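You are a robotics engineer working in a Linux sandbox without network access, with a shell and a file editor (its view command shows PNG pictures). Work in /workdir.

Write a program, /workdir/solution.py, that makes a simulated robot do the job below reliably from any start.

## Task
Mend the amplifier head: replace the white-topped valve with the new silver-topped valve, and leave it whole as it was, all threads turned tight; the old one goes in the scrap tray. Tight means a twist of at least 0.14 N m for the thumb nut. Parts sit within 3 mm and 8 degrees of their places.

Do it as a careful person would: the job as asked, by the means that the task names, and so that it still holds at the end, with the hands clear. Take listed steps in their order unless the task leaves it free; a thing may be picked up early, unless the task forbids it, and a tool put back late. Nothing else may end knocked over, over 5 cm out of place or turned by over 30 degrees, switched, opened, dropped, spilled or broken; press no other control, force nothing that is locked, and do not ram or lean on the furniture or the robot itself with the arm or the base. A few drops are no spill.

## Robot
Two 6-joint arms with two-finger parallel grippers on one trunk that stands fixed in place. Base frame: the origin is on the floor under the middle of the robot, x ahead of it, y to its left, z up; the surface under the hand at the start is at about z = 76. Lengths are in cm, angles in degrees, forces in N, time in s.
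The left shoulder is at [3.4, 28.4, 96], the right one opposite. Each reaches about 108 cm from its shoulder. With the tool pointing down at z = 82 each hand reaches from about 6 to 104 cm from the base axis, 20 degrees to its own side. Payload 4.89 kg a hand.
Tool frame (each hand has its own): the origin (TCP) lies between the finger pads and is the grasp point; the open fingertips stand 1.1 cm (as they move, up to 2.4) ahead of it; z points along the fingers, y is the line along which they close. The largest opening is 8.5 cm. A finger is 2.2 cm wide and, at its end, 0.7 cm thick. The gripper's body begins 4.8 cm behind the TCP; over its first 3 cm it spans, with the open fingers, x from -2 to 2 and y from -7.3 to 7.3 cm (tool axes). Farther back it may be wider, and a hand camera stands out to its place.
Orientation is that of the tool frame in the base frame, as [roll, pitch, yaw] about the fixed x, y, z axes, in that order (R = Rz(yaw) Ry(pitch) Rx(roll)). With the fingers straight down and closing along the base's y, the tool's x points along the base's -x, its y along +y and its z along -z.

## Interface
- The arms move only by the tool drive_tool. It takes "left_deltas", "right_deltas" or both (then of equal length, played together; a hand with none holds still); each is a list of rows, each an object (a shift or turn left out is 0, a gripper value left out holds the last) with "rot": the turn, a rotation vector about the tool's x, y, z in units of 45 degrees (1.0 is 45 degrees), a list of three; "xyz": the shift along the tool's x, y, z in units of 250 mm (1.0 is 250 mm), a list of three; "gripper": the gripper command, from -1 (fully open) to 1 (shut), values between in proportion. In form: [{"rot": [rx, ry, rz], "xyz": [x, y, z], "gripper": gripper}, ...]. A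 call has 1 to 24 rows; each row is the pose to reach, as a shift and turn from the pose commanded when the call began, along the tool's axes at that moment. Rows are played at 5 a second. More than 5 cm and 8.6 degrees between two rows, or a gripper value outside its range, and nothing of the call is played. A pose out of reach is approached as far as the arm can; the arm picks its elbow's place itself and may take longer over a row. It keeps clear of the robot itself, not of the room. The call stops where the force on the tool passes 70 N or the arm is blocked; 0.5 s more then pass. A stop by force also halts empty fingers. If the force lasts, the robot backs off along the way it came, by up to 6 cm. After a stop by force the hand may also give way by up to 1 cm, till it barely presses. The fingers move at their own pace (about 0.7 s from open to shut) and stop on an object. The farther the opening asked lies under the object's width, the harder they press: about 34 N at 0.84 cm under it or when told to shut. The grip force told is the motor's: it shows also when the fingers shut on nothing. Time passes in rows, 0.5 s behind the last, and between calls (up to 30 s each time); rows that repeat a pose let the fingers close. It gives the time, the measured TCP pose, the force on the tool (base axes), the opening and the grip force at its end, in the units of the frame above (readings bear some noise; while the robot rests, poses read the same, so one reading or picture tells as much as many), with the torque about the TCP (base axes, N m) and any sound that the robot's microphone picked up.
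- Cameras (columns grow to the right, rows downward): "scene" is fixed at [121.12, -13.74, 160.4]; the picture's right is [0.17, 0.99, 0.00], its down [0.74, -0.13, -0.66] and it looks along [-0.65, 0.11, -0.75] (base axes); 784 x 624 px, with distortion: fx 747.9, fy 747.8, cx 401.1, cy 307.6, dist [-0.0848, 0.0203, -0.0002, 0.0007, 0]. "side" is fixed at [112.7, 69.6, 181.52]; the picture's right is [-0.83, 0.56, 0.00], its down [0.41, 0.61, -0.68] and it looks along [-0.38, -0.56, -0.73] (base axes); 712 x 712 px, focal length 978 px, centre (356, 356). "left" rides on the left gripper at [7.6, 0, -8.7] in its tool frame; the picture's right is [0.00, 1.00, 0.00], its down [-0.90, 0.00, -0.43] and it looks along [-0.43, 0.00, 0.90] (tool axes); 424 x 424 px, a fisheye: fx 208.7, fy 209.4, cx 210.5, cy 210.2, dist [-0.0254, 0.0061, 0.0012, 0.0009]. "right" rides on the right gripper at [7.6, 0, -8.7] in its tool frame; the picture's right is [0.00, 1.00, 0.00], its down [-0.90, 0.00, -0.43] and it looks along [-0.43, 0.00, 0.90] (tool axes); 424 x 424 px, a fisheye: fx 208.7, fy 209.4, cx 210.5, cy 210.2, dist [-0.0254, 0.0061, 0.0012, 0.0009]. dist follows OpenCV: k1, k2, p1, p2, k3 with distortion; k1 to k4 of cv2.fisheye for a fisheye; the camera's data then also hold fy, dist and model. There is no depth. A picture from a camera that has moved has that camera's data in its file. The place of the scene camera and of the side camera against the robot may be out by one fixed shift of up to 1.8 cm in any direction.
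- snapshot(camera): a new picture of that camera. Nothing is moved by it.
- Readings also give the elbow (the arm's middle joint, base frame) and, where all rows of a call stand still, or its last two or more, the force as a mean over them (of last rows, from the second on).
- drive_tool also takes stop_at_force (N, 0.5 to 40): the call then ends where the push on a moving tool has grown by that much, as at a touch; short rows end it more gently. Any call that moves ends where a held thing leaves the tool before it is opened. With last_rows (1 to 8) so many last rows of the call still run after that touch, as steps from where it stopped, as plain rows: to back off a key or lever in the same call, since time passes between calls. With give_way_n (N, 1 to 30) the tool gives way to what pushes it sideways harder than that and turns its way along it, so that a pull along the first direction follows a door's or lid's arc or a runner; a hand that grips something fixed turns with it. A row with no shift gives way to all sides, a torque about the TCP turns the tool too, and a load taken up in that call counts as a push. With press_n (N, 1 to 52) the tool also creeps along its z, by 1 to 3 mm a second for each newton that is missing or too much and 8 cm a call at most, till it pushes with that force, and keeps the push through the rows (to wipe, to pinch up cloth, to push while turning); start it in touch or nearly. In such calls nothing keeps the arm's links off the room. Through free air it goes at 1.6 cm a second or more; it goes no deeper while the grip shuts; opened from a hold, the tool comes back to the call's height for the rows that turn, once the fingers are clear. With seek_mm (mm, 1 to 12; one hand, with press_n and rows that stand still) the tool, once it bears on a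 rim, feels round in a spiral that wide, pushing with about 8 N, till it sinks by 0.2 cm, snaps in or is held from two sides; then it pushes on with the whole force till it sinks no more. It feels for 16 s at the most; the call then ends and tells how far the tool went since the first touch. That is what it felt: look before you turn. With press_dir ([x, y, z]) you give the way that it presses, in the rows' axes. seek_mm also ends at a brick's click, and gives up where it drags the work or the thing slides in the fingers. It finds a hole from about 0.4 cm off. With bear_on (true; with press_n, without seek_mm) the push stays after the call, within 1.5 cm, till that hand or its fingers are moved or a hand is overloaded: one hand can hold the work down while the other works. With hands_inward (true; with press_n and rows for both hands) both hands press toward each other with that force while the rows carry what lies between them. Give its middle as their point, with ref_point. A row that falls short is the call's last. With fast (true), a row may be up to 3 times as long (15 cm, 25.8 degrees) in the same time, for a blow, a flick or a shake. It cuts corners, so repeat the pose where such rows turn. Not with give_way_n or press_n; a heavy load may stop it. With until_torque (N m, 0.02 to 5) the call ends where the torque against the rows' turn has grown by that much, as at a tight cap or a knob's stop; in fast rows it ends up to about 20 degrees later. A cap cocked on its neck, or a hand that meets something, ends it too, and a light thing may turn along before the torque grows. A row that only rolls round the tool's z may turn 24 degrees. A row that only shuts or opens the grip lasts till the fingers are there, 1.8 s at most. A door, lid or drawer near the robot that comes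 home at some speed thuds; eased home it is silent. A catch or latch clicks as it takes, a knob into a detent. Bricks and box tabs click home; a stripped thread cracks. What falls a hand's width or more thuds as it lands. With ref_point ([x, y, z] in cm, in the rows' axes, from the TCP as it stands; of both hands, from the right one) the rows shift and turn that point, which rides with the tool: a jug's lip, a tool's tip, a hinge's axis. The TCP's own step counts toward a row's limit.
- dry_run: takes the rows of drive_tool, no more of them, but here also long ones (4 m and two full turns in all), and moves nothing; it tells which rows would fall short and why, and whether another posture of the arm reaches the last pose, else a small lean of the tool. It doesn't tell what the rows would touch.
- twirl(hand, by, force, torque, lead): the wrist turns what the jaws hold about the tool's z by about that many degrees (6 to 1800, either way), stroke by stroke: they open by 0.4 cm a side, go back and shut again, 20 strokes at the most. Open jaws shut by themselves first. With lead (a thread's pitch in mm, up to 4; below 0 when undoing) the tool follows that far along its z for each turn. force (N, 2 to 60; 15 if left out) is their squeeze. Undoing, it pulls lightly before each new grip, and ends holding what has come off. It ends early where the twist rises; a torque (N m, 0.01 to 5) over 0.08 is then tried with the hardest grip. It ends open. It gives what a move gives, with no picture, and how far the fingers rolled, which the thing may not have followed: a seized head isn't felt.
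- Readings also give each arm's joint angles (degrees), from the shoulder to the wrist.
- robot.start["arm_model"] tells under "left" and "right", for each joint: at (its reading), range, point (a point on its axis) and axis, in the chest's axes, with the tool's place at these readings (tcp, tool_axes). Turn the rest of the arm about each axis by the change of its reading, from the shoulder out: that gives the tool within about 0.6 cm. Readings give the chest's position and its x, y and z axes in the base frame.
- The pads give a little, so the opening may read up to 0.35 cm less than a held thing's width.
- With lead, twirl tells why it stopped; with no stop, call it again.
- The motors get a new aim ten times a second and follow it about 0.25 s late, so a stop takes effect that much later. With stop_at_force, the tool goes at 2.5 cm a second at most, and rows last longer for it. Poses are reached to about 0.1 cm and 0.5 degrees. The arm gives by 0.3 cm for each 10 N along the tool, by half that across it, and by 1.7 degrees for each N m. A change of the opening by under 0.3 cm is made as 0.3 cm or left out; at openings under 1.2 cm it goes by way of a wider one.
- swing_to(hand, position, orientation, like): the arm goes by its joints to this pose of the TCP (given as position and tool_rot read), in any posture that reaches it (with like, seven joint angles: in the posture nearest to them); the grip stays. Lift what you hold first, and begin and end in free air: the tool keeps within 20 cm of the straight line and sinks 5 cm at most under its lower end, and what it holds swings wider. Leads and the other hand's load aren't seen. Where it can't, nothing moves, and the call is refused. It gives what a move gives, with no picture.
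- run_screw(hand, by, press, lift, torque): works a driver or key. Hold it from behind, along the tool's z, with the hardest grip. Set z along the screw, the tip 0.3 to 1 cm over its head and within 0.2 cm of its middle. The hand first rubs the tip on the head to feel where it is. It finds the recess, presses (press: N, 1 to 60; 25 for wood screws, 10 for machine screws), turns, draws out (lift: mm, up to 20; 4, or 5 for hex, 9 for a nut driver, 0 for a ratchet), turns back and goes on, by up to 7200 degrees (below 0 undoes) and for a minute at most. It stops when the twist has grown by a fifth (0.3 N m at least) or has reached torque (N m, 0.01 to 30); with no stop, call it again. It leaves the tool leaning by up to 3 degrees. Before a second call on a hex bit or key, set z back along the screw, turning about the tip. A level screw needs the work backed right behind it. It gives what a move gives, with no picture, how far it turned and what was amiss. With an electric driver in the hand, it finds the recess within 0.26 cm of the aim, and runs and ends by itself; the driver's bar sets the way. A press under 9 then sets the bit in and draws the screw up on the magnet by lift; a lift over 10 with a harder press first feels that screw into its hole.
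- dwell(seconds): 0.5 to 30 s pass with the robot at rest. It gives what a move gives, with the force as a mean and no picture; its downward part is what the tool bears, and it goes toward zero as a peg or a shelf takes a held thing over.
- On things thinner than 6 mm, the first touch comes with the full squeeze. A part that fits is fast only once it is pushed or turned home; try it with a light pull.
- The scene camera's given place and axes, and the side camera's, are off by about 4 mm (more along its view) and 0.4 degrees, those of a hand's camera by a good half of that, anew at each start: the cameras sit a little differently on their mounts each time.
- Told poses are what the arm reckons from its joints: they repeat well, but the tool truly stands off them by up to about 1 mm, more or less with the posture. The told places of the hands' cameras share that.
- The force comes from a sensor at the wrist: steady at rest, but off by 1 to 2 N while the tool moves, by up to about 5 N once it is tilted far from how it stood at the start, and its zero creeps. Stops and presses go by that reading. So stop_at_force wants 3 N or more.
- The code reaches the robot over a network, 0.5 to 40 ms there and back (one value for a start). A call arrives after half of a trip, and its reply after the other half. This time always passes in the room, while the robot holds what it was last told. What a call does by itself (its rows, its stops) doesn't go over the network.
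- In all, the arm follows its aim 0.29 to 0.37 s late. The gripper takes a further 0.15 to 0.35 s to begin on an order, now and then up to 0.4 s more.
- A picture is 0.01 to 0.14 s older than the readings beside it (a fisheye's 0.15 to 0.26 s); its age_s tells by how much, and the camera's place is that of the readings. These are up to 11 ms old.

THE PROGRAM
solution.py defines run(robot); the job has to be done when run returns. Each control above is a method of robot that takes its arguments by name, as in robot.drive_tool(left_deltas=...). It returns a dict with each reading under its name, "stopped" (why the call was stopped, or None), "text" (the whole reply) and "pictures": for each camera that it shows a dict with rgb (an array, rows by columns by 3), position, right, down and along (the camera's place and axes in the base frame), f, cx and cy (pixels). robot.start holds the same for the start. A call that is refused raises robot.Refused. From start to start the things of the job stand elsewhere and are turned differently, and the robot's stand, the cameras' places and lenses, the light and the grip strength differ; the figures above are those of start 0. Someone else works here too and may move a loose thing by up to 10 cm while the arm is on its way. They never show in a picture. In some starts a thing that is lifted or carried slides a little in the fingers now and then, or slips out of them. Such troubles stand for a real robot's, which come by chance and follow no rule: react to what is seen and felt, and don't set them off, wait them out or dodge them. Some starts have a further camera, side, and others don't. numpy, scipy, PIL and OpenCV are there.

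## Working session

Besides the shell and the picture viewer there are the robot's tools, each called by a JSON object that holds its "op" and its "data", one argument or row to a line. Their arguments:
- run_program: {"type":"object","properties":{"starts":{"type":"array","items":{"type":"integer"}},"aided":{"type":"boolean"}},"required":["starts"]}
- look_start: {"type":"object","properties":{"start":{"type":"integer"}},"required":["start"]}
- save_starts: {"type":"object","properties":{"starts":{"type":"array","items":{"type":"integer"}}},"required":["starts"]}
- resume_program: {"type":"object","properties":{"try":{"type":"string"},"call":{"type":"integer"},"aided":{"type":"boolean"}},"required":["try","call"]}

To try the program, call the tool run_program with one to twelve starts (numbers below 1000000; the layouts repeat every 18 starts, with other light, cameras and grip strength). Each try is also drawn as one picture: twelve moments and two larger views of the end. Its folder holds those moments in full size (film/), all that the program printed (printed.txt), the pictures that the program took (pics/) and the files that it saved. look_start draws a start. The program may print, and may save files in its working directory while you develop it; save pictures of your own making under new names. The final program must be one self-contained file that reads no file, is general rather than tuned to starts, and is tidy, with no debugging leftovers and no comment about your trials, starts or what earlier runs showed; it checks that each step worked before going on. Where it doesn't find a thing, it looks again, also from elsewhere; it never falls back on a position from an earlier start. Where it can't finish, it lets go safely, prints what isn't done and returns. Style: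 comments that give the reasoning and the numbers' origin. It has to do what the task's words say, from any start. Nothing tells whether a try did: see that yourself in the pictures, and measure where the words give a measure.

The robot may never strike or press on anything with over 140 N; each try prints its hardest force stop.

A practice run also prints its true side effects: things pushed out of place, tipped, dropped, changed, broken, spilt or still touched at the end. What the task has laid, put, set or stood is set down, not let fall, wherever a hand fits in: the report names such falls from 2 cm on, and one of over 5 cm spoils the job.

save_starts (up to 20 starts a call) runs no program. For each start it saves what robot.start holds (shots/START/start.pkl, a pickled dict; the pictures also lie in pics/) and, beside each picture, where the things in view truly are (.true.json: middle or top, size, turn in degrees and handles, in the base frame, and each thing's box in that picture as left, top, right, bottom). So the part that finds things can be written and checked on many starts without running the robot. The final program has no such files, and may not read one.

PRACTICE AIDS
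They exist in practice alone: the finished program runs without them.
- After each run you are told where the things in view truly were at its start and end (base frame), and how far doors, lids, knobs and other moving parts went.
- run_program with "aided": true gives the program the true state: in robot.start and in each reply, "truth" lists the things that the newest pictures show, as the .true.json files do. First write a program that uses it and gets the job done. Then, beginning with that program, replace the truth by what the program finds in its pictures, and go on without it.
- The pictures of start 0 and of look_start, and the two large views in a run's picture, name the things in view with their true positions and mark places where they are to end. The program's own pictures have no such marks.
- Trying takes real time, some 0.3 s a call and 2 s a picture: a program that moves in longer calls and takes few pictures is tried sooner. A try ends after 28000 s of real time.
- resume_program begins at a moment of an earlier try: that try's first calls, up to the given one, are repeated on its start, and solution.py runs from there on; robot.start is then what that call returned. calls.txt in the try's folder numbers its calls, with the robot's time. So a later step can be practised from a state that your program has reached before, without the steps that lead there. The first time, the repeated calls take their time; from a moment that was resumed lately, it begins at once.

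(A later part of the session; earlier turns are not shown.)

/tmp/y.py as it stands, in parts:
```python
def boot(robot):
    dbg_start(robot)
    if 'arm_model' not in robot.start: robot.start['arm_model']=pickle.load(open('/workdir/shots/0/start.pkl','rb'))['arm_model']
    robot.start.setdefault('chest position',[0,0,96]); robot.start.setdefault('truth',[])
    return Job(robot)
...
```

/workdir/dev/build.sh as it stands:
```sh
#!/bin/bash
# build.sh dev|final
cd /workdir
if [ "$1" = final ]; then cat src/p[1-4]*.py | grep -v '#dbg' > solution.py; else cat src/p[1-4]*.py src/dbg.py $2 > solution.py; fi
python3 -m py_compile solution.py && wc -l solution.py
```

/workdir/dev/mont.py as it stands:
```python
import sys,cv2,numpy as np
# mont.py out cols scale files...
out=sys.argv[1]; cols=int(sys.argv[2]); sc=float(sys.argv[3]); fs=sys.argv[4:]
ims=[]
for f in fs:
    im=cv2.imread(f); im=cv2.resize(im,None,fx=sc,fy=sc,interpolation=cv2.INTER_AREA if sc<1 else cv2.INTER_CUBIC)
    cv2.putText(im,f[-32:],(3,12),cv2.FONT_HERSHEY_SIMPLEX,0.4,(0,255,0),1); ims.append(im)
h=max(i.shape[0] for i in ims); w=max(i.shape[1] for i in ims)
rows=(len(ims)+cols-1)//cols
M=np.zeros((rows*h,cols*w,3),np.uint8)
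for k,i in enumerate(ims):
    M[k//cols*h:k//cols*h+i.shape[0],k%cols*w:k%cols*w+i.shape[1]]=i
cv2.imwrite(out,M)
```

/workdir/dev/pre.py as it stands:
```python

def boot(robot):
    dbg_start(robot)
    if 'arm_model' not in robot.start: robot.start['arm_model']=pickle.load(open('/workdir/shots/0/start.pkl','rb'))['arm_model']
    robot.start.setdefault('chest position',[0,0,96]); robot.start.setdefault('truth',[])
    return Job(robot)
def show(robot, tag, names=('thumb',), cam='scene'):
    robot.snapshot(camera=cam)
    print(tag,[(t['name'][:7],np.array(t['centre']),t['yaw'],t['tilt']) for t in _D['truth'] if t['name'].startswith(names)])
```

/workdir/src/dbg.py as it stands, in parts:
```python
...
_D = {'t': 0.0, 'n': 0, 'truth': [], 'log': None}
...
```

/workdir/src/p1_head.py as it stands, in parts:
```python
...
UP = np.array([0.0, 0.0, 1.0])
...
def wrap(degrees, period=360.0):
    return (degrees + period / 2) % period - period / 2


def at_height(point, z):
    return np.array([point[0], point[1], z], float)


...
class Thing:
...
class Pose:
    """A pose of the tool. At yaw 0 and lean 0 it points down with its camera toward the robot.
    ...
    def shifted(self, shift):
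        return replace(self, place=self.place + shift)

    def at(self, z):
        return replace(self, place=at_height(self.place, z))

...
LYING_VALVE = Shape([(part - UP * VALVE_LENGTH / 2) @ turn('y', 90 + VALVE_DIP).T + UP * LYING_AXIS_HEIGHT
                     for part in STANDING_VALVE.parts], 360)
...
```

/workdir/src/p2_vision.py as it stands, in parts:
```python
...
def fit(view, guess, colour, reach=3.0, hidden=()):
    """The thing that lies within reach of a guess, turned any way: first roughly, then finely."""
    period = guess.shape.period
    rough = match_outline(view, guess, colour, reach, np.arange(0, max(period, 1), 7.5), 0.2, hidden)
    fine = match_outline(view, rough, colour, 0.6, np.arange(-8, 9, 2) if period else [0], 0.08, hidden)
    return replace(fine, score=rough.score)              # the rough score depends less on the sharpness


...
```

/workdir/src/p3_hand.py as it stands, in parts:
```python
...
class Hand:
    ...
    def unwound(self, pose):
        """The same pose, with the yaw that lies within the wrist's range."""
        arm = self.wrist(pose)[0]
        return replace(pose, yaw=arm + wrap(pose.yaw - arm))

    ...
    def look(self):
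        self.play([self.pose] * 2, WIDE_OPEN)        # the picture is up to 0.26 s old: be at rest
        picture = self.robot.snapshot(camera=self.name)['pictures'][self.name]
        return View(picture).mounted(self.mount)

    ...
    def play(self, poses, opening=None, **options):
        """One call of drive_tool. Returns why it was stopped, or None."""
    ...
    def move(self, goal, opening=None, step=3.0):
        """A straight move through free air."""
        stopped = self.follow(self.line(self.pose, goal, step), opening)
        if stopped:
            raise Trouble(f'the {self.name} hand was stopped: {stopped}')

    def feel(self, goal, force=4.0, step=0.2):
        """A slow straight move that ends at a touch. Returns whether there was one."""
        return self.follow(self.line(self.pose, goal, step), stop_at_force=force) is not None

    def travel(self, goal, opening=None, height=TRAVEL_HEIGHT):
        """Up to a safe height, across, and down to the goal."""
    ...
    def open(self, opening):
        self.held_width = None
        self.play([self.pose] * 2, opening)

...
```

View /tmp/a.png

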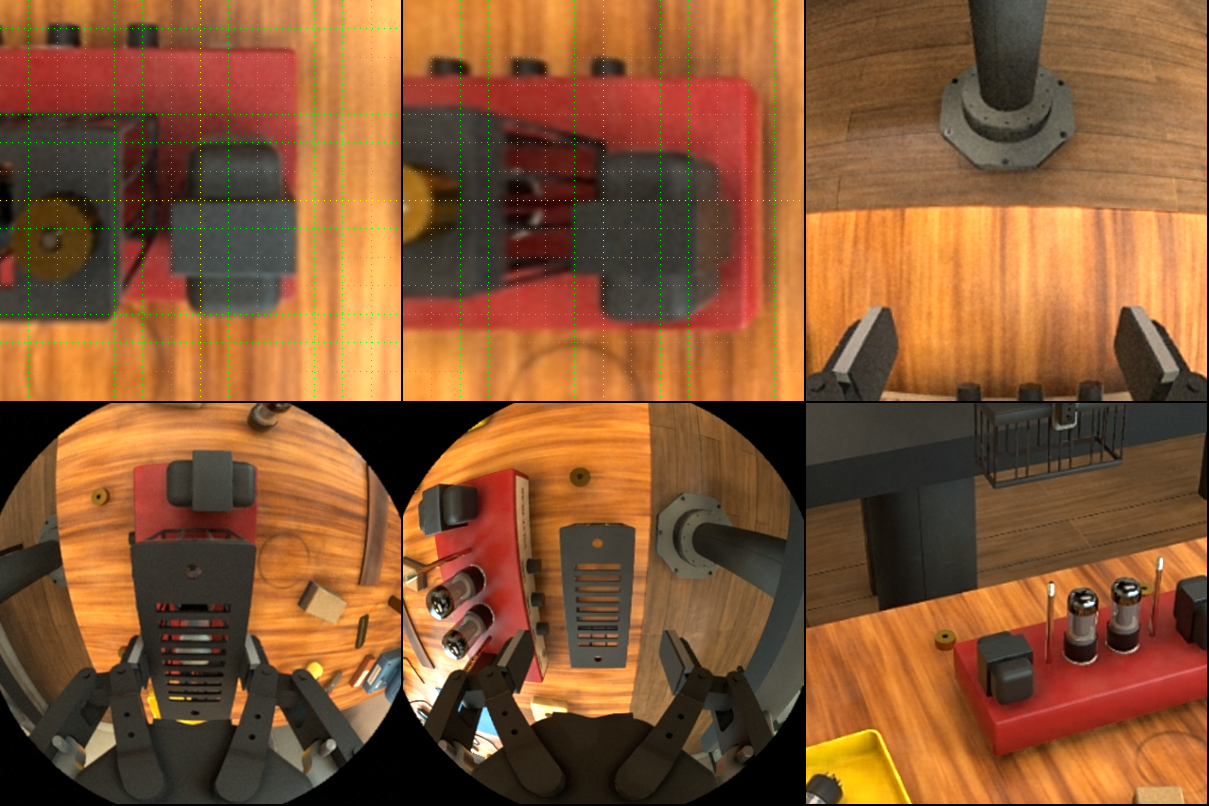

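```bash
cd /workdir; cat > /tmp/x.py <<'E'
def run(robot):
    job=boot(robot); h=job.right
    def cage():
        robot.dwell(seconds=1.5); robot.snapshot(camera='scene')
        t=[t for t in _D['truth'] if t['name']=='valve cage']
        return (np.array(t[0]['centre']),t[0]['yaw'],t[0]['tilt']) if t else (np.zeros(3),0,90)
    h.move(h.pose.shifted(UP*2)); h.move(h.pose.shifted([0,-22,0])); h.move(h.pose.shifted([6,0,0]))
    for k,z in enumerate((5,8,8,11,11,14,14,14,14,11,11)):
        h.move(Pose(np.array([56.,-22,83.5+z]),90+k*3))
        h.open(6.6); c,yaw,tilt=cage(); print(z,c,yaw,tilt)
        if tilt>5 or abs(c[2]-80)>0.3: break
        g=Pose(at_height(c,83.5),90+wrap(yaw-90,180)); h.move(g.at(92),8.5); h.move(g,step=1); h.play([h.pose]*2,0.0)
        h.move(h.pose.shifted(UP*2),step=0.5)
    h.open(8.5); h.move(h.pose.at(100))
    for yaw in (90,0,-90):
        h.travel(h.unwound(Pose(at_height(c,97),yaw))); h.look()
E
cat dev/pre.py /tmp/x.py > /tmp/y.py; dev/build.sh dev /tmp/y.py
```

```text
1315 solution.py
```

{"op": "resume_program", "data": {
  "try": "015_start7",
  "call": 298,
  "aided": true
}}

```text
start 7: the program ran to its end; ended at 633 s after 42 calls; force stops 0; side effects: none; picture: runs/023_start7/film.png
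truly, at the start (base frame, cm): valve cage middle [63.5, 0.0, 85.0], turned -90.0 degrees; silver-topped valve middle [63.5, 2.2, 84.2], turned -90.0 degrees; silver-topped valve middle [53.4, 23.0, 77.5], turned 172.0 degrees; thumb nut middle [63.5, 5.4, 89.5], turned -90.0 degrees; thumb nut middle [63.5, -5.4, 89.5], turned -90.0 degrees; white-topped valve middle [63.5, -2.2, 84.2], turned -90.0 degrees; scrap top [69.6, -28.9, 76.4], turned -87.0 degrees; valve holder middle [59.8, 26.5, 77.0], turned -95.0 degrees; amp head middle [62.8, 0.0, 83.1], turned -90.0 degrees
truly, at the end (base frame, cm): valve cage middle [51.8, -21.7, 78.8], turned -72.0 degrees; silver-topped valve middle [63.5, 2.2, 84.2], turned -90.0 degrees; silver-topped valve middle [63.5, -2.2, 84.2], turned 104.0 degrees; thumb nut middle [52.0, 10.9, 76.5], turned -113.0 degrees; thumb nut middle [51.9, -12.0, 76.5], turned 112.0 degrees; white-topped valve middle [70.7, -29.9, 78.0], turned 39.0 degrees; scrap top [69.6, -28.9, 76.4], turned -87.0 degrees; scrap tray middle [69.6, -28.9, 77.4], turned -87.0 degrees; amp head middle [62.8, 0.0, 83.1], turned -90.0 degrees; cross screwdriver middle [80.0, -26.0, 77.5], turned -82.0 degrees; flat screwdriver middle [85.5, -26.0, 77.5], turned -86.0 degrees; valve holder middle [59.8, 26.5, 77.0], turned -95.0 degrees; sanding block middle [82.0, -3.0, 77.3], turned -20.0 degrees
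5 [ 56. -22.  80.] -89.0 0
8 [ 56.2 -22.1  80. ] -88.0 0
8 [ 56.  -22.1  80. ] -85.0 0
11 [ 51.8 -21.7  78.8] -72.0 90
```

```bash
cd /workdir; python3 dev/mont.py /tmp/a.png 3 1.15 $(ls runs/023_start7/pics/*_right.png | tail -3)
```

```text
(no output)
```

View /tmp/a.png

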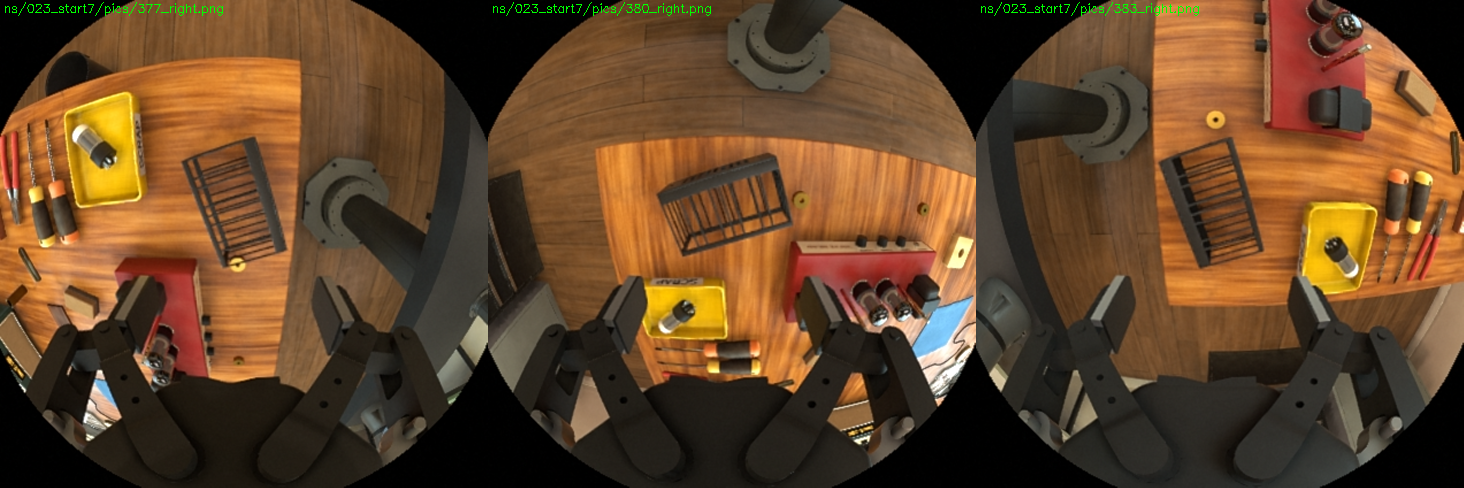

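```bash
cd /workdir; grep -E 'held grasp|set down' runs/015_start5/log.txt | cut -c1-90; cat > /tmp/x.py <<'E'
def run(robot):
    job=boot(robot); h=job.right
    def it():
        robot.dwell(seconds=4); robot.snapshot(camera='scene')
        t=[t for t in _D['truth'] if t['name'].startswith('white')]
        return t[0] if t else None
    h.move(h.pose.at(99)); h.move(Pose(np.array([74.,-36,99]),90)); foot=7.25
    home=np.array([78.,-14.5,0])
    home=np.array([83.,8,0]); h.move(Pose(np.array([83.,8,101]),90))
    for k,z in enumerate((6,15,6,15,6,15,10,10)):
        h.move(Pose(at_height(home,76+foot+z),90))
        h.open(4.4); heard=h.reply.get('heard'); t=it()
        if t is None: print('gone'); break
        c=np.array(t['centre']); print(z,c-home,t['yaw'],t['tilt'],heard)
        h.move(h.pose.at(96),8.5); v=h.look()
        if t['tilt']<10: g=Pose(c+UP*3.25,90); foot=7.25
        else:
            f=fit(v,Thing(LYING_VALVE,at_height(c,76)),is_grey,1); g=Pose(at_height(c,78.7),90+wrap(f.yaw-90,180)); foot=2.7
        h.move(g.at(96),4.6); h.feel(g,8,0.5); h.play([h.pose]*2,0.0); h.move(h.pose.at(96)); 
        if h.width<2: print('missed'); break
        h.move(Pose(at_height(home,96),90))
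E
cat dev/pre.py /tmp/x.py > /tmp/y.py; dev/build.sh dev /tmp/y.py
```

```text
+66 [99]    held grasp silver-t [ 0.83 -0.01  2.48] w=2.79 yaw -38 tilt 92 hand 40 45
*71 [108] set down at [-0.    0.06  0.04]
+126 [252]    held grasp thumb nu [-0.01 -0.02  1.87] w=2.05 yaw 64 tilt 0 hand 131 -0
*131 [262] set down at [ 0.03 -0.   -0.11]
+178 [401]    held grasp thumb nu [ 0.12 -0.03  1.96] w=2.16 yaw -4 tilt 0 hand 168 -0
*184 [414] set down at [ 0.06 -0.05 -0.03]
+208 [460]    held grasp valve ca [-0.04 -0.07  3.46] w=5.57 yaw -90 tilt 0 hand 90 0
*214 [470] set down at [ 0.05 -0.   -0.02]
+236 [500]    held grasp white-to [-0.02 -0.05  3.3 ] w=2.84 yaw -90 tilt 0 hand 90 0
*242 [511] set down at [ 0.04  0.05 -0.02]
+265 [544]    held grasp silver-t [ 0.13 -0.01  3.27] w=2.75 yaw -135 tilt 1 hand -90 0
+287 [580]    held grasp valve ca [-0.1  -0.1   3.49] w=5.61 yaw -90 tilt 0 hand 90 0
+320 [633]    held grasp thumb nu [0.11 0.05 2.01] w=2.05 yaw -67 tilt 0 hand 0 0
+374 [791]    held grasp thumb nu [-0.32  0.07  1.99] w=2.16 yaw -171 tilt 0 hand -0 0
1320 solution.py
```

```bash
cd /workdir; sed -i 's/    home=np.array(\[83.,8,0\]); h.move(Pose(np.array(\[83.,8,101\]),90))/    home=np.array([79.,-21,0])/; s/h.move(Pose(np.array(\[74.,-36,99\]),90)); //' /tmp/x.py; cat dev/pre.py /tmp/x.py > /tmp/y.py; dev/build.sh dev /tmp/y.py
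```

```text
1320 solution.py
```

{"op": "resume_program", "data": {
  "try": "015_start5",
  "call": 235,
  "aided": true
}}

```text
start 5: the program ran to its end; ended at 554 s after 26 calls; force stops 0; side effects: va blown was dropped, not set down; picture: runs/024_start5/film.png
truly, at the start (base frame, cm): valve cage middle [73.5, 0.0, 85.0], turned -90.0 degrees; silver-topped valve middle [73.5, 2.2, 84.2], turned -90.0 degrees; silver-topped valve middle [74.0, 32.5, 77.5], turned -36.0 degrees; thumb nut middle [73.5, 5.4, 89.5], turned -90.0 degrees; thumb nut middle [73.5, -5.4, 89.5], turned -90.0 degrees; white-topped valve middle [73.5, -2.2, 84.2], turned -90.0 degrees; scrap top [66.3, -24.6, 76.4], turned -115.0 degrees; valve holder middle [74.0, 23.5, 77.0], turned -90.0 degrees; scrap tray middle [66.3, -24.6, 77.4], turned -115.0 degrees; amp head middle [72.8, 0.0, 83.1], turned -90.0 degrees
truly, at the end (base frame, cm): valve cage middle [60.1, 0.0, 80.0], turned -90.0 degrees; silver-topped valve middle [73.5, 2.2, 84.2], turned -90.0 degrees; silver-topped valve middle [74.0, 32.0, 80.0], turned -135.0 degrees; thumb nut middle [62.0, 11.0, 76.5], turned -67.0 degrees; thumb nut middle [62.1, -12.0, 76.5], turned -172.0 degrees; white-topped valve middle [82.7, -13.8, 77.6], turned -44.0 degrees; scrap top [66.3, -24.6, 76.4], turned -115.0 degrees; cross screwdriver middle [89.8, -26.0, 77.5], turned -89.0 degrees; amp head middle [72.8, 0.0, 83.1], turned -90.0 degrees; sanding block middle [92.0, -3.0, 77.3], turned -20.0 degrees; flat screwdriver middle [95.5, -26.0, 77.5], turned -86.0 degrees; scrap tray middle [66.3, -24.6, 77.4], turned -115.0 degrees; brass control plate middle [106.0, -10.0, 76.1], turned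 -70.0 degrees; pliers middle [103.8, -28.0, 76.8], turned 85.0 degrees; buffing compound bar middle [112.5, -21.0, 77.1], turned -96.0 degrees; rosewood blank middle [102.0, 10.0, 76.3], turned -87.0 degrees
6 [ 4.8  1.2 77.6] -78.0 92 None
15 [ 3.7  7.2 77.6] -44.0 92 thud
missed
```

```bash
cd /workdir; ls; ls src dev; wc -l src/*; cat dev/build.sh; cat src/p1_head.py
```

```text
__pycache__
dev
pics
runs
shots
solution.py
src
start0
dev:
build.sh
c1.png
c2.png
cam.py
crop.py
e1.py
e2.py
e3.py
e4.py
e5.py
e6.py
e7.py
e8.py
e9.py
lib0.py
ls.py
m1.png
m2.png
mont.py
mounts.pkl
pre.py
sheet.py
short.sh
sub.py
vt.py
x1.py

src:
dbg.py
p1_head.py
p2_vision.py
p3_hand.py
p4_job.py
   49 src/dbg.py
  165 src/p1_head.py
  273 src/p2_vision.py
  207 src/p3_hand.py
  596 src/p4_job.py
 1290 total
#!/bin/bash
# build.sh dev|final
cd /workdir
if [ "$1" = final ]; then cat src/p[1-4]*.py | grep -v '#dbg' > solution.py; else cat src/p[1-4]*.py src/dbg.py $2 > solution.py; fi
python3 -m py_compile solution.py && wc -l solution.py
"""Swap the amplifier head's white-topped valve for the new silver-topped one.

Order of work: both thumb nuts off, cage off, old valve into the scrap tray, new valve stood
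upright and pushed home, cage on, both nuts on and tight.

Only the hand cameras are used. They err together with the tool they ride on, and the error of
their mounts is worked out at the start by looking at the nuts from several sides. Heights and
seats are settled by touch. Units: cm, degrees, N, N m; base frame unless noted.
"""
import copy
import itertools
from dataclasses import dataclass, replace

import cv2
import numpy as np
from scipy import ndimage, optimize
from scipy.spatial.transform import Rotation

TABLE = 76.0              # the bench top, as the task gives it

# The parts' measures (heights in the base frame, with the parts in their places).
DECK_TOP = TABLE + 5.0
CAGE_LENGTH, CAGE_WIDTH, CAGE_HEIGHT = 13.4, 5.6, 8.0
CAGE_TOP = DECK_TOP + CAGE_HEIGHT
NUT_RADIUS, NUT_HEIGHT = 1.1, 1.1
NUT_TOP = CAGE_TOP + NUT_HEIGHT
STUD_TOP = TABLE + 14.2
STUD_OFFSET = 5.4         # studs and sockets lie on the amp's long axis, so far from its middle
SOCKET_OFFSET = 2.2
VALVE_LENGTH, GLASS_RADIUS, BASE_RADIUS, PINS_RADIUS = 8.0, 1.4, 1.6, 0.95
VALVE_TOP = TABLE + 12.2
THREAD_PITCH_MM = 1.0

UP = np.array([0.0, 0.0, 1.0])


class Trouble(Exception):
    """A step could not be done."""


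class Lost(Trouble):
    """A thing is not in the fingers, or not where it was seen."""


# ------------------------------------------------------------------------------------ geometry

def turn(axis, degrees):
    return Rotation.from_euler(axis, degrees, degrees=True).as_matrix()


def heading(degrees):
    """The level unit vector with this bearing."""
    return np.array([np.cos(np.radians(degrees)), np.sin(np.radians(degrees)), 0.0])


def bearing(vector):
    return float(np.degrees(np.arctan2(vector[1], vector[0])))


def wrap(degrees, period=360.0):
    return (degrees + period / 2) % period - period / 2


def at_height(point, z):
    return np.array([point[0], point[1], z], float)


def gap(a, b):
    """The level distance between two points."""
    return float(np.hypot(a[0] - b[0], a[1] - b[1]))


def lathe(*profile):
    """Points on a body of revolution about z, from (radius, height) pairs."""
    a = np.linspace(0, 2 * np.pi, 24, endpoint=False)
    return np.vstack([np.c_[r * np.cos(a), r * np.sin(a), np.full(a.size, h)] for r, h in profile])


def block(length, width, low, high):
    """Points along the long edges of a box."""
    return np.array([[x * length / 2, y * width / 2, z]
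                     for x in np.linspace(-1, 1, 7) for y in (-1, 1) for z in (low, high)])


@dataclass(frozen=True, eq=False)
class Shape:
    """A body as a union of convex parts. Its origin is on its foot, x runs along it."""
    parts: list
    period: float         # it looks the same after this turn about the vertical; 0 if round
    face: list = None     # the parts that show its colour, if not all do

    @property
    def points(self):
        return np.vstack(self.parts)


@dataclass(frozen=True)
class Thing:
    shape: Shape
    place: np.ndarray
    yaw: float = 0.0
    score: float = 0.0    # how well its outline fitted the picture, at most 1

    def placed(self, parts):
        return [part @ turn('z', self.yaw).T + self.place for part in parts]

    def parts(self):
        return self.placed(self.shape.parts)

    def face(self):
        return self.placed(self.shape.face or self.shape.parts)

    def distance(self, points):
        """How far points are from the boxes round this thing's parts."""
        local = (points - self.place) @ turn('z', self.yaw)
        return np.min([np.linalg.norm(local - local.clip(part.min(axis=0), part.max(axis=0)), axis=-1)
                       for part in self.shape.parts], axis=0)


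@dataclass(frozen=True)
class Pose:
    """A pose of the tool. At yaw 0 and lean 0 it points down with its camera toward the robot.

    A lean tips it about the line along which the fingers close, the wrist going toward the yaw's
    heading. The yaw is not wrapped, so that it also tells which way round the wrist is wound.
    """
    place: np.ndarray
    yaw: float = 0.0
    lean: float = 0.0

    @property
    def axes(self):
        return turn('z', self.yaw) @ np.diag([-1.0, 1.0, -1.0]) @ turn('y', self.lean)

    def shifted(self, shift):
        return replace(self, place=self.place + shift)

    def at(self, z):
        return replace(self, place=at_height(self.place, z))

    def back(self, distance):
        """Drawn back along the fingers."""
        return self.shifted(-distance * self.axes[:, 2])

    def toward(self, other, share):
        return Pose(*(a + (b - a) * share for a, b in
                      ((self.place, other.place), (self.yaw, other.yaw), (self.lean, other.lean))))


# Seen from above, the glass mirrors the bench and only the dome shows the valve's own colour.
DOME = lathe((GLASS_RADIUS, 6.5), (GLASS_RADIUS, 7.0), (1.15, 7.6), (0.6, 7.95))
STANDING_VALVE = Shape([lathe((PINS_RADIUS, 0.0), (PINS_RADIUS, 1.0)), lathe((BASE_RADIUS, 1.0), (BASE_RADIUS, 2.9)),
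                        lathe((GLASS_RADIUS, 2.9), (GLASS_RADIUS, 6.5)), DOME], 0, [DOME])
# Lying, it rests on its base and its thinner glass: the top (+x) dips by 2 degrees.
VALVE_DIP, LYING_AXIS_HEIGHT = 2.0, 1.55
LYING_VALVE = Shape([(part - UP * VALVE_LENGTH / 2) @ turn('y', 90 + VALVE_DIP).T + UP * LYING_AXIS_HEIGHT
                     for part in STANDING_VALVE.parts], 360)
NUT = Shape([lathe((NUT_RADIUS, 0.0), (NUT_RADIUS, NUT_HEIGHT))], 0)
CAGE = Shape([block(CAGE_LENGTH, CAGE_WIDTH, 0.0, CAGE_HEIGHT)], 180)
HOLDER = Shape([block(7.0, 7.0, 0.0, 2.0)], 90)
TRAY = Shape([block(14.0, 11.0, 0.0, 2.8)], 180)
# About the cage's middle: the chassis (wide enough for the knobs, on whichever side they are),
# the transformers, and the row of valves and studs.
AMP = Shape([block(26.0, 14.4, 0.0, 5.0), block(26.0, 7.0, 0.0, 10.0), block(11.6, 3.2, 0.0, 14.2)], 180)
```

```bash
cd /workdir; cat src/p2_vision.py
```

```text
# -------------------------------------------------------------------------------------- vision

class View:
    """A picture of a hand camera, with the camera's pose and lens."""

    def __init__(self, picture):
        self.picture = picture
        self.position = np.array(picture['position'], float)
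        self.axes = np.array([picture['right'], picture['down'], picture['along']], float).T
        smooth = cv2.GaussianBlur(picture['rgb'].astype(np.float32), (0, 0), 0.6)     # takes out the grain
        # Exposure differs from picture to picture: scale it so that the bench's wood has a chroma of 100.
        hue, chroma, _ = tints(smooth[::4, ::4].copy())
        wood = chroma[(np.abs(hue - 25) < 10) & (chroma > 40)]
        self.rgb = smooth * 100 / (np.percentile(wood, 70) if wood.size > 100 else 100)

    def mounted(self, error):
        """This view with its told pose corrected: a shift and a turn (degrees) in the camera's axes."""
        view = copy.copy(self)
        view.position = self.position + self.axes @ error[:3]
        view.axes = self.axes @ Rotation.from_rotvec(error[3:], degrees=True).as_matrix()
        return view

    def angles(self, points):
        """Fisheye picture coordinates of points, in focal lengths from the centre."""
        x, y, z = np.moveaxis((np.asarray(points, float) - self.position) @ self.axes, -1, 0)
        r = np.hypot(x, y) + 1e-9
        theta = np.arctan2(r, z)
        scale = theta * np.polyval([*self.picture['dist'][::-1], 1.0], theta ** 2) / r
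        return x * scale, y * scale

    def sees(self, points):
        """Whether points lie in the picture and clear of the open gripper that fills its foot."""
        a, b = self.angles(points)
        between_fingers = (np.abs(a) < 0.27) & (b < 0.55)
        return (np.maximum(np.abs(a), np.abs(b)) < 0.99) & (np.hypot(a, b) < 1.08) & ((b < 0.13) | between_fingers)

    def colours(self, points):
        """The colours at a two-dimensional array of points."""
        a, b = self.angles(points)
        p = self.picture
        return cv2.remap(self.rgb, (p['cx'] + p['f'] * a).astype(np.float32),
                         (p['cy'] + p['fy'] * b).astype(np.float32), cv2.INTER_CUBIC).clip(0, None)

    def cast(self, points, z):
        """Where the sight lines through points meet the level plane at z."""
        rays = points - self.position
        return self.position + rays * ((z - self.position[2]) / np.minimum(rays[..., 2:], -1e-3))


class Patch:
    """A square of a level plane, cut into cells: rows run along x, columns along y."""

    def __init__(self, centre, half, cell):
        self.centre, self.cell, self.n = np.asarray(centre, float), cell, int(np.ceil(half / cell))
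        steps = np.arange(-self.n, self.n + 1) * cell
        x, y = np.meshgrid(steps, steps, indexing='ij')
        self.points = self.centre + np.dstack([x, y, np.zeros_like(x)])

    def point(self, row, column):
        return self.centre + np.array([row - self.n, column - self.n, 0.0]) * self.cell

    def cover(self, parts, view=None):
        """The cells that convex parts hide from a view, or without one that they stand over."""
        size = 2 * self.n + 1
        mask = np.zeros((3 * size, 3 * size), np.uint8)                # drawn finer, for true edges
        for part in parts:
            flat = part if view is None else view.cast(part, self.centre[2])
            cells = np.clip((flat - self.centre)[:, 1::-1] / self.cell + self.n, -2000, 2000)
            cv2.fillConvexPoly(mask, cv2.convexHull(np.round(3 * cells + 1).astype(np.int32)), 255)
        return cv2.resize(mask, (size, size), interpolation=cv2.INTER_AREA).astype(np.float32) / 255


def ramp(value, no, yes):
    """-1 at no, 1 at yes and in proportion between."""
    return np.clip(2 * (value - no) / (yes - no) - 1, -1, 1)


def tints(rgb):
    """Hue (degrees, -180 to 180), chroma (largest less smallest channel) and value (the largest)."""
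    hue, _, value = np.moveaxis(cv2.cvtColor(rgb, cv2.COLOR_RGB2HSV), -1, 0)
    return wrap(hue), np.ptp(rgb, axis=-1), value


# Each colour test gives -1 (no) to 1 (yes). Its limits lie between these typical colours:
#            bench   deck   tray   holder  brass   floor   cage, valve
#   hue        25      3     52      45      38      35
#   chroma    100     90    150      80    40-150    30      under 20
#   value     150    120    210     210    60-220    65      30-100

def is_red(rgb):
    hue, chroma, _ = tints(rgb)
    return np.minimum(ramp(np.abs(hue), 16, 9), ramp(chroma, 20, 40))


def is_yellow(rgb):
    hue, chroma, _ = tints(rgb)
    return np.minimum(ramp(np.abs(hue - 55), 21, 14), ramp(chroma, 45, 70))


def is_pale(rgb):
    hue, chroma, value = tints(rgb)
    return np.minimum.reduce([ramp(np.abs(hue - 55), 25, 19), ramp(chroma / (value + 1), 0.72, 0.6),
                              ramp(value, 90, 130)])


def is_grey(rgb):
    _, chroma, value = tints(rgb)
    return np.minimum(ramp(chroma, 60, 20), np.maximum(ramp(value, 170, 130), ramp(chroma, 30, 15)))


def is_brass(rgb):
    hue, chroma, value = tints(rgb)
    return np.minimum(ramp(np.abs(hue - 50), 23, 15), ramp(chroma / (value + 15), 0.3, 0.5))


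def is_bench(rgb):
    hue, chroma, _ = tints(rgb)
    return np.minimum(ramp(np.abs(hue - 25), 14, 10), ramp(chroma, 42, 56))


def evidence(view, patch, colour, hidden=()):
    """A colour test over a patch; 0 (no telling) where the gripper or a known thing is in the way."""
    seen = view.sees(patch.points).astype(np.float32)
    for thing in hidden:
        seen *= 1 - patch.cover(thing.parts(), view)
    return (colour(view.colours(patch.points)) * seen).astype(np.float32)


def vertex(before, peak, after):
    """Where the parabola through three even samples peaks, in steps from the middle one."""
    return float(np.clip((before - after) / (2 * min(before - 2 * peak + after, -1e-9)), -0.5, 0.5))


def match_outline(view, guess, colour, reach, turns, cell, hidden):
    """Slide and turn a thing's outline till it has the colour just inside and none just outside."""
    face = np.vstack(guess.face())
    centre = at_height(guess.place, face[:, 2].mean())
    outline = view.cast(face, centre[2]) - centre
    rim_width = 3.5 * cell
    stencil = Patch(centre, np.hypot(outline[:, 0], outline[:, 1]).max() + 2.5 * rim_width, cell)
    slack = int(np.ceil(reach / cell))
    picture = evidence(view, Patch(centre, (stencil.n + slack - 0.5) * cell, cell), colour, hidden)
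    scores = []
    for change in turns:
        mask = stencil.cover(replace(guess, yaw=guess.yaw + change).face(), view)
        rim = cv2.GaussianBlur(mask, (0, 0), 0.8) - cv2.GaussianBlur(mask, (0, 0), rim_width / cell)
        scores.append(cv2.matchTemplate(picture, rim / np.abs(rim).sum(), cv2.TM_CCORR))
    scores = np.array(scores)
    best = np.unravel_index(scores.argmax(), scores.shape)
    fine = np.array(best, float)
    for axis, i in enumerate(best):
        if 0 < i < scores.shape[axis] - 1:
            fine[axis] += vertex(*(scores[best[:axis] + (i + k,) + best[axis + 1:]] for k in (-1, 0, 1)))
    shift = np.array([fine[1] - slack, fine[2] - slack, 0.0]) * cell
    change = np.interp(fine[0], np.arange(len(turns)), turns)
    return Thing(guess.shape, guess.place + shift, guess.yaw + change, float(scores[best]))


def fit(view, guess, colour, reach=3.0, hidden=()):
    """The thing that lies within reach of a guess, turned any way: first roughly, then finely."""
    period = guess.shape.period
    rough = match_outline(view, guess, colour, reach, np.arange(0, max(period, 1), 7.5), 0.2, hidden)
    fine = match_outline(view, rough, colour, 0.6, np.arange(-8, 9, 2) if period else [0], 0.08, hidden)
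    return replace(fine, score=rough.score)              # the rough score depends less on the sharpness


def search(view, shape, colour, around, half, hidden=(), floor=TABLE, most=6):
    """Fits of a shape at the spots of a patch that show most of its colour, the best first."""
    face = np.vstack(shape.face or shape.parts)
    size = np.ptp(face, axis=0)
    patch = Patch(at_height(around, floor + face[:, 2].mean()), half, 0.3)
    share = cv2.GaussianBlur(evidence(view, patch, colour, hidden).clip(0, 1), (0, 0), size[1] / 3 / patch.cell)
    # Taking off a wider blur keeps spots of the thing's size and drops large areas such as the floor.
    spots = share - cv2.GaussianBlur(share, (0, 0), size[0] / 2 / patch.cell)
    peaks = np.argwhere((spots == ndimage.maximum_filter(spots, int(size[0] / patch.cell))) & (spots > 0.08))
    peaks = sorted(peaks, key=lambda peak: -spots[tuple(peak)])[:most]
    fits = [fit(view, Thing(shape, at_height(patch.point(*peak), floor)), colour, size[0] / 3, hidden) for peak in peaks]
    return sorted(fits, key=lambda thing: -thing.score)


def find_deck(view):
    """The middle of the largest red area at the height of the amp's deck, or None."""
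    patch = Patch([65.0, 0.0, DECK_TOP], 45, 0.5)        # all that the hands can reach
    red = evidence(view, patch, is_red) > 0
    labels, count = ndimage.label(ndimage.binary_closing(red, iterations=3))
    if not count:
        return None
    largest = labels == 1 + np.bincount(labels.ravel())[1:].argmax()
    if largest.sum() * patch.cell ** 2 < 40:             # a seventh of the deck; more than any red tool
        return None
    return patch.point(*cv2.minAreaRect(np.argwhere(largest).astype(np.float32))[0])


def fit_disc(view, guess, radius, reach):
    """The middle of a level disc near guess, and the colour step that shows all round its edge."""
    a = np.linspace(0, 2 * np.pi, 48, endpoint=False)
    spokes = np.c_[np.cos(a), np.sin(a), np.zeros(a.size)]
    centre = np.asarray(guess, float)
    for half, cell in ((reach, 0.08), (0.1, 0.015)):
        centres = Patch(centre, half, cell).points.reshape(-1, 1, 3)
        inner, outer = (view.colours(centres + spokes * (radius + d)) for d in (-0.07, 0.07))
        # The root keeps a few strong edges from outweighing a weak but whole circle.
        steps = np.sqrt(np.linalg.norm(inner - outer, axis=-1) / (inner + outer + 10).sum(axis=-1))
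        best = steps.mean(axis=1).argmax()
        centre = centres[best, 0]
    return centre, float(np.percentile(steps[best], 30) ** 2)


def find_nut_pair(view, around):
    """The tops of the two nuts on the cage, known by their distance apart; None if not seen."""
    nuts = [nut for nut in search(view, NUT, is_brass, around, 14, floor=CAGE_TOP, most=10) if nut.score > 0.3]
    pairs = [(a, b) for a, b in itertools.combinations(nuts, 2) if abs(gap(a.place, b.place) - 2 * STUD_OFFSET) < 0.7]
    if not pairs:
        return None
    best = max(pairs, key=lambda pair: pair[0].score + pair[1].score)
    return sorted((at_height(nut.place, NUT_TOP) for nut in best), key=lambda top: top[1])


def solve_mount(pictures, nuts):
    """The camera's mount error and the nuts' places that make the views of the nuts agree.

    Returns both and the disagreement left (cm). A turn of the wrist takes the camera's error
    round with it while the nuts stay, and that tells the two apart.
    """
    sightings = []
    for picture in pictures:
        view = View(picture)
        for i, nut in enumerate(nuts):
            if view.sees(nut + lathe((NUT_RADIUS + 0.5, 0.0))).all():
                centre, step = fit_disc(view, nut, NUT_RADIUS, 0.9)
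                if step > 0.03:
                    sightings.append((view, i, np.array(view.angles(centre))))

    def misses(x):
        tops = x[6:].reshape(2, 3)
        return np.array([(np.array(view.mounted(x[:6]).angles(tops[i])) - seen) * np.linalg.norm(tops[i] - view.position)
                         for view, i, seen in sightings])

    def residuals(x):
        tops = x[6:].reshape(2, 3)
        # Each by its likely size: a sighting 0.02 cm (far-off ones count for less); the mount and
        # the told heights as the task gives them.
        scaled = misses(x).ravel() / 0.02
        return np.r_[scaled / (1 + (scaled / 3) ** 2) ** 0.25, x[:6] / [0.25, 0.25, 0.45, 0.25, 0.25, 0.25],
                     (tops[:, 2].mean() - NUT_TOP) / 0.1, (tops[0, 2] - tops[1, 2]) / 0.03,
                     (gap(*tops) - 2 * STUD_OFFSET) / 0.02]

    if len(sightings) < 5 or len({i for _, i, _ in sightings}) < 2:
        raise Trouble('the nuts are not seen well enough')
    x = optimize.least_squares(residuals, np.r_[np.zeros(6), np.ravel(nuts)]).x
    return x[:6], x[6:].reshape(2, 3), np.linalg.norm(misses(x), axis=1)


def top_end_first(view, valve):
    """A lying valve with its yaw toward its top, or with no score if it is some other dark rod.

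    The glass is 1.5 to 2.5 times as light as the black base; a tool's handle is even within a quarter.
    """
    def lightness(yaw, start, end):
        along, across = np.meshgrid(np.linspace(start, end, 6), np.linspace(-0.8, 0.8, 9))
        skin = along[..., None] * heading(yaw) + across[..., None] * heading(yaw + 90)
        return np.median(view.colours(valve.place + UP * (LYING_AXIS_HEIGHT + 1.0) + skin).min(axis=-1))

    step, yaw = max((lightness(yaw, 0.0, 1.9) / (lightness(yaw, -2.1, -1.4) + 1), yaw) for yaw in (valve.yaw, valve.yaw + 180))
    return replace(valve, yaw=yaw, score=valve.score if step > 1.3 else 0.0)


def whiteness(view, top):
    """The brightness that most of a valve's dome reaches; a silvered one is dark but for its glints."""
    dome = view.colours(Patch(top - UP * 0.5, 0.6, 0.1).points)
    return float(np.percentile(dome.min(axis=-1), 30))
```

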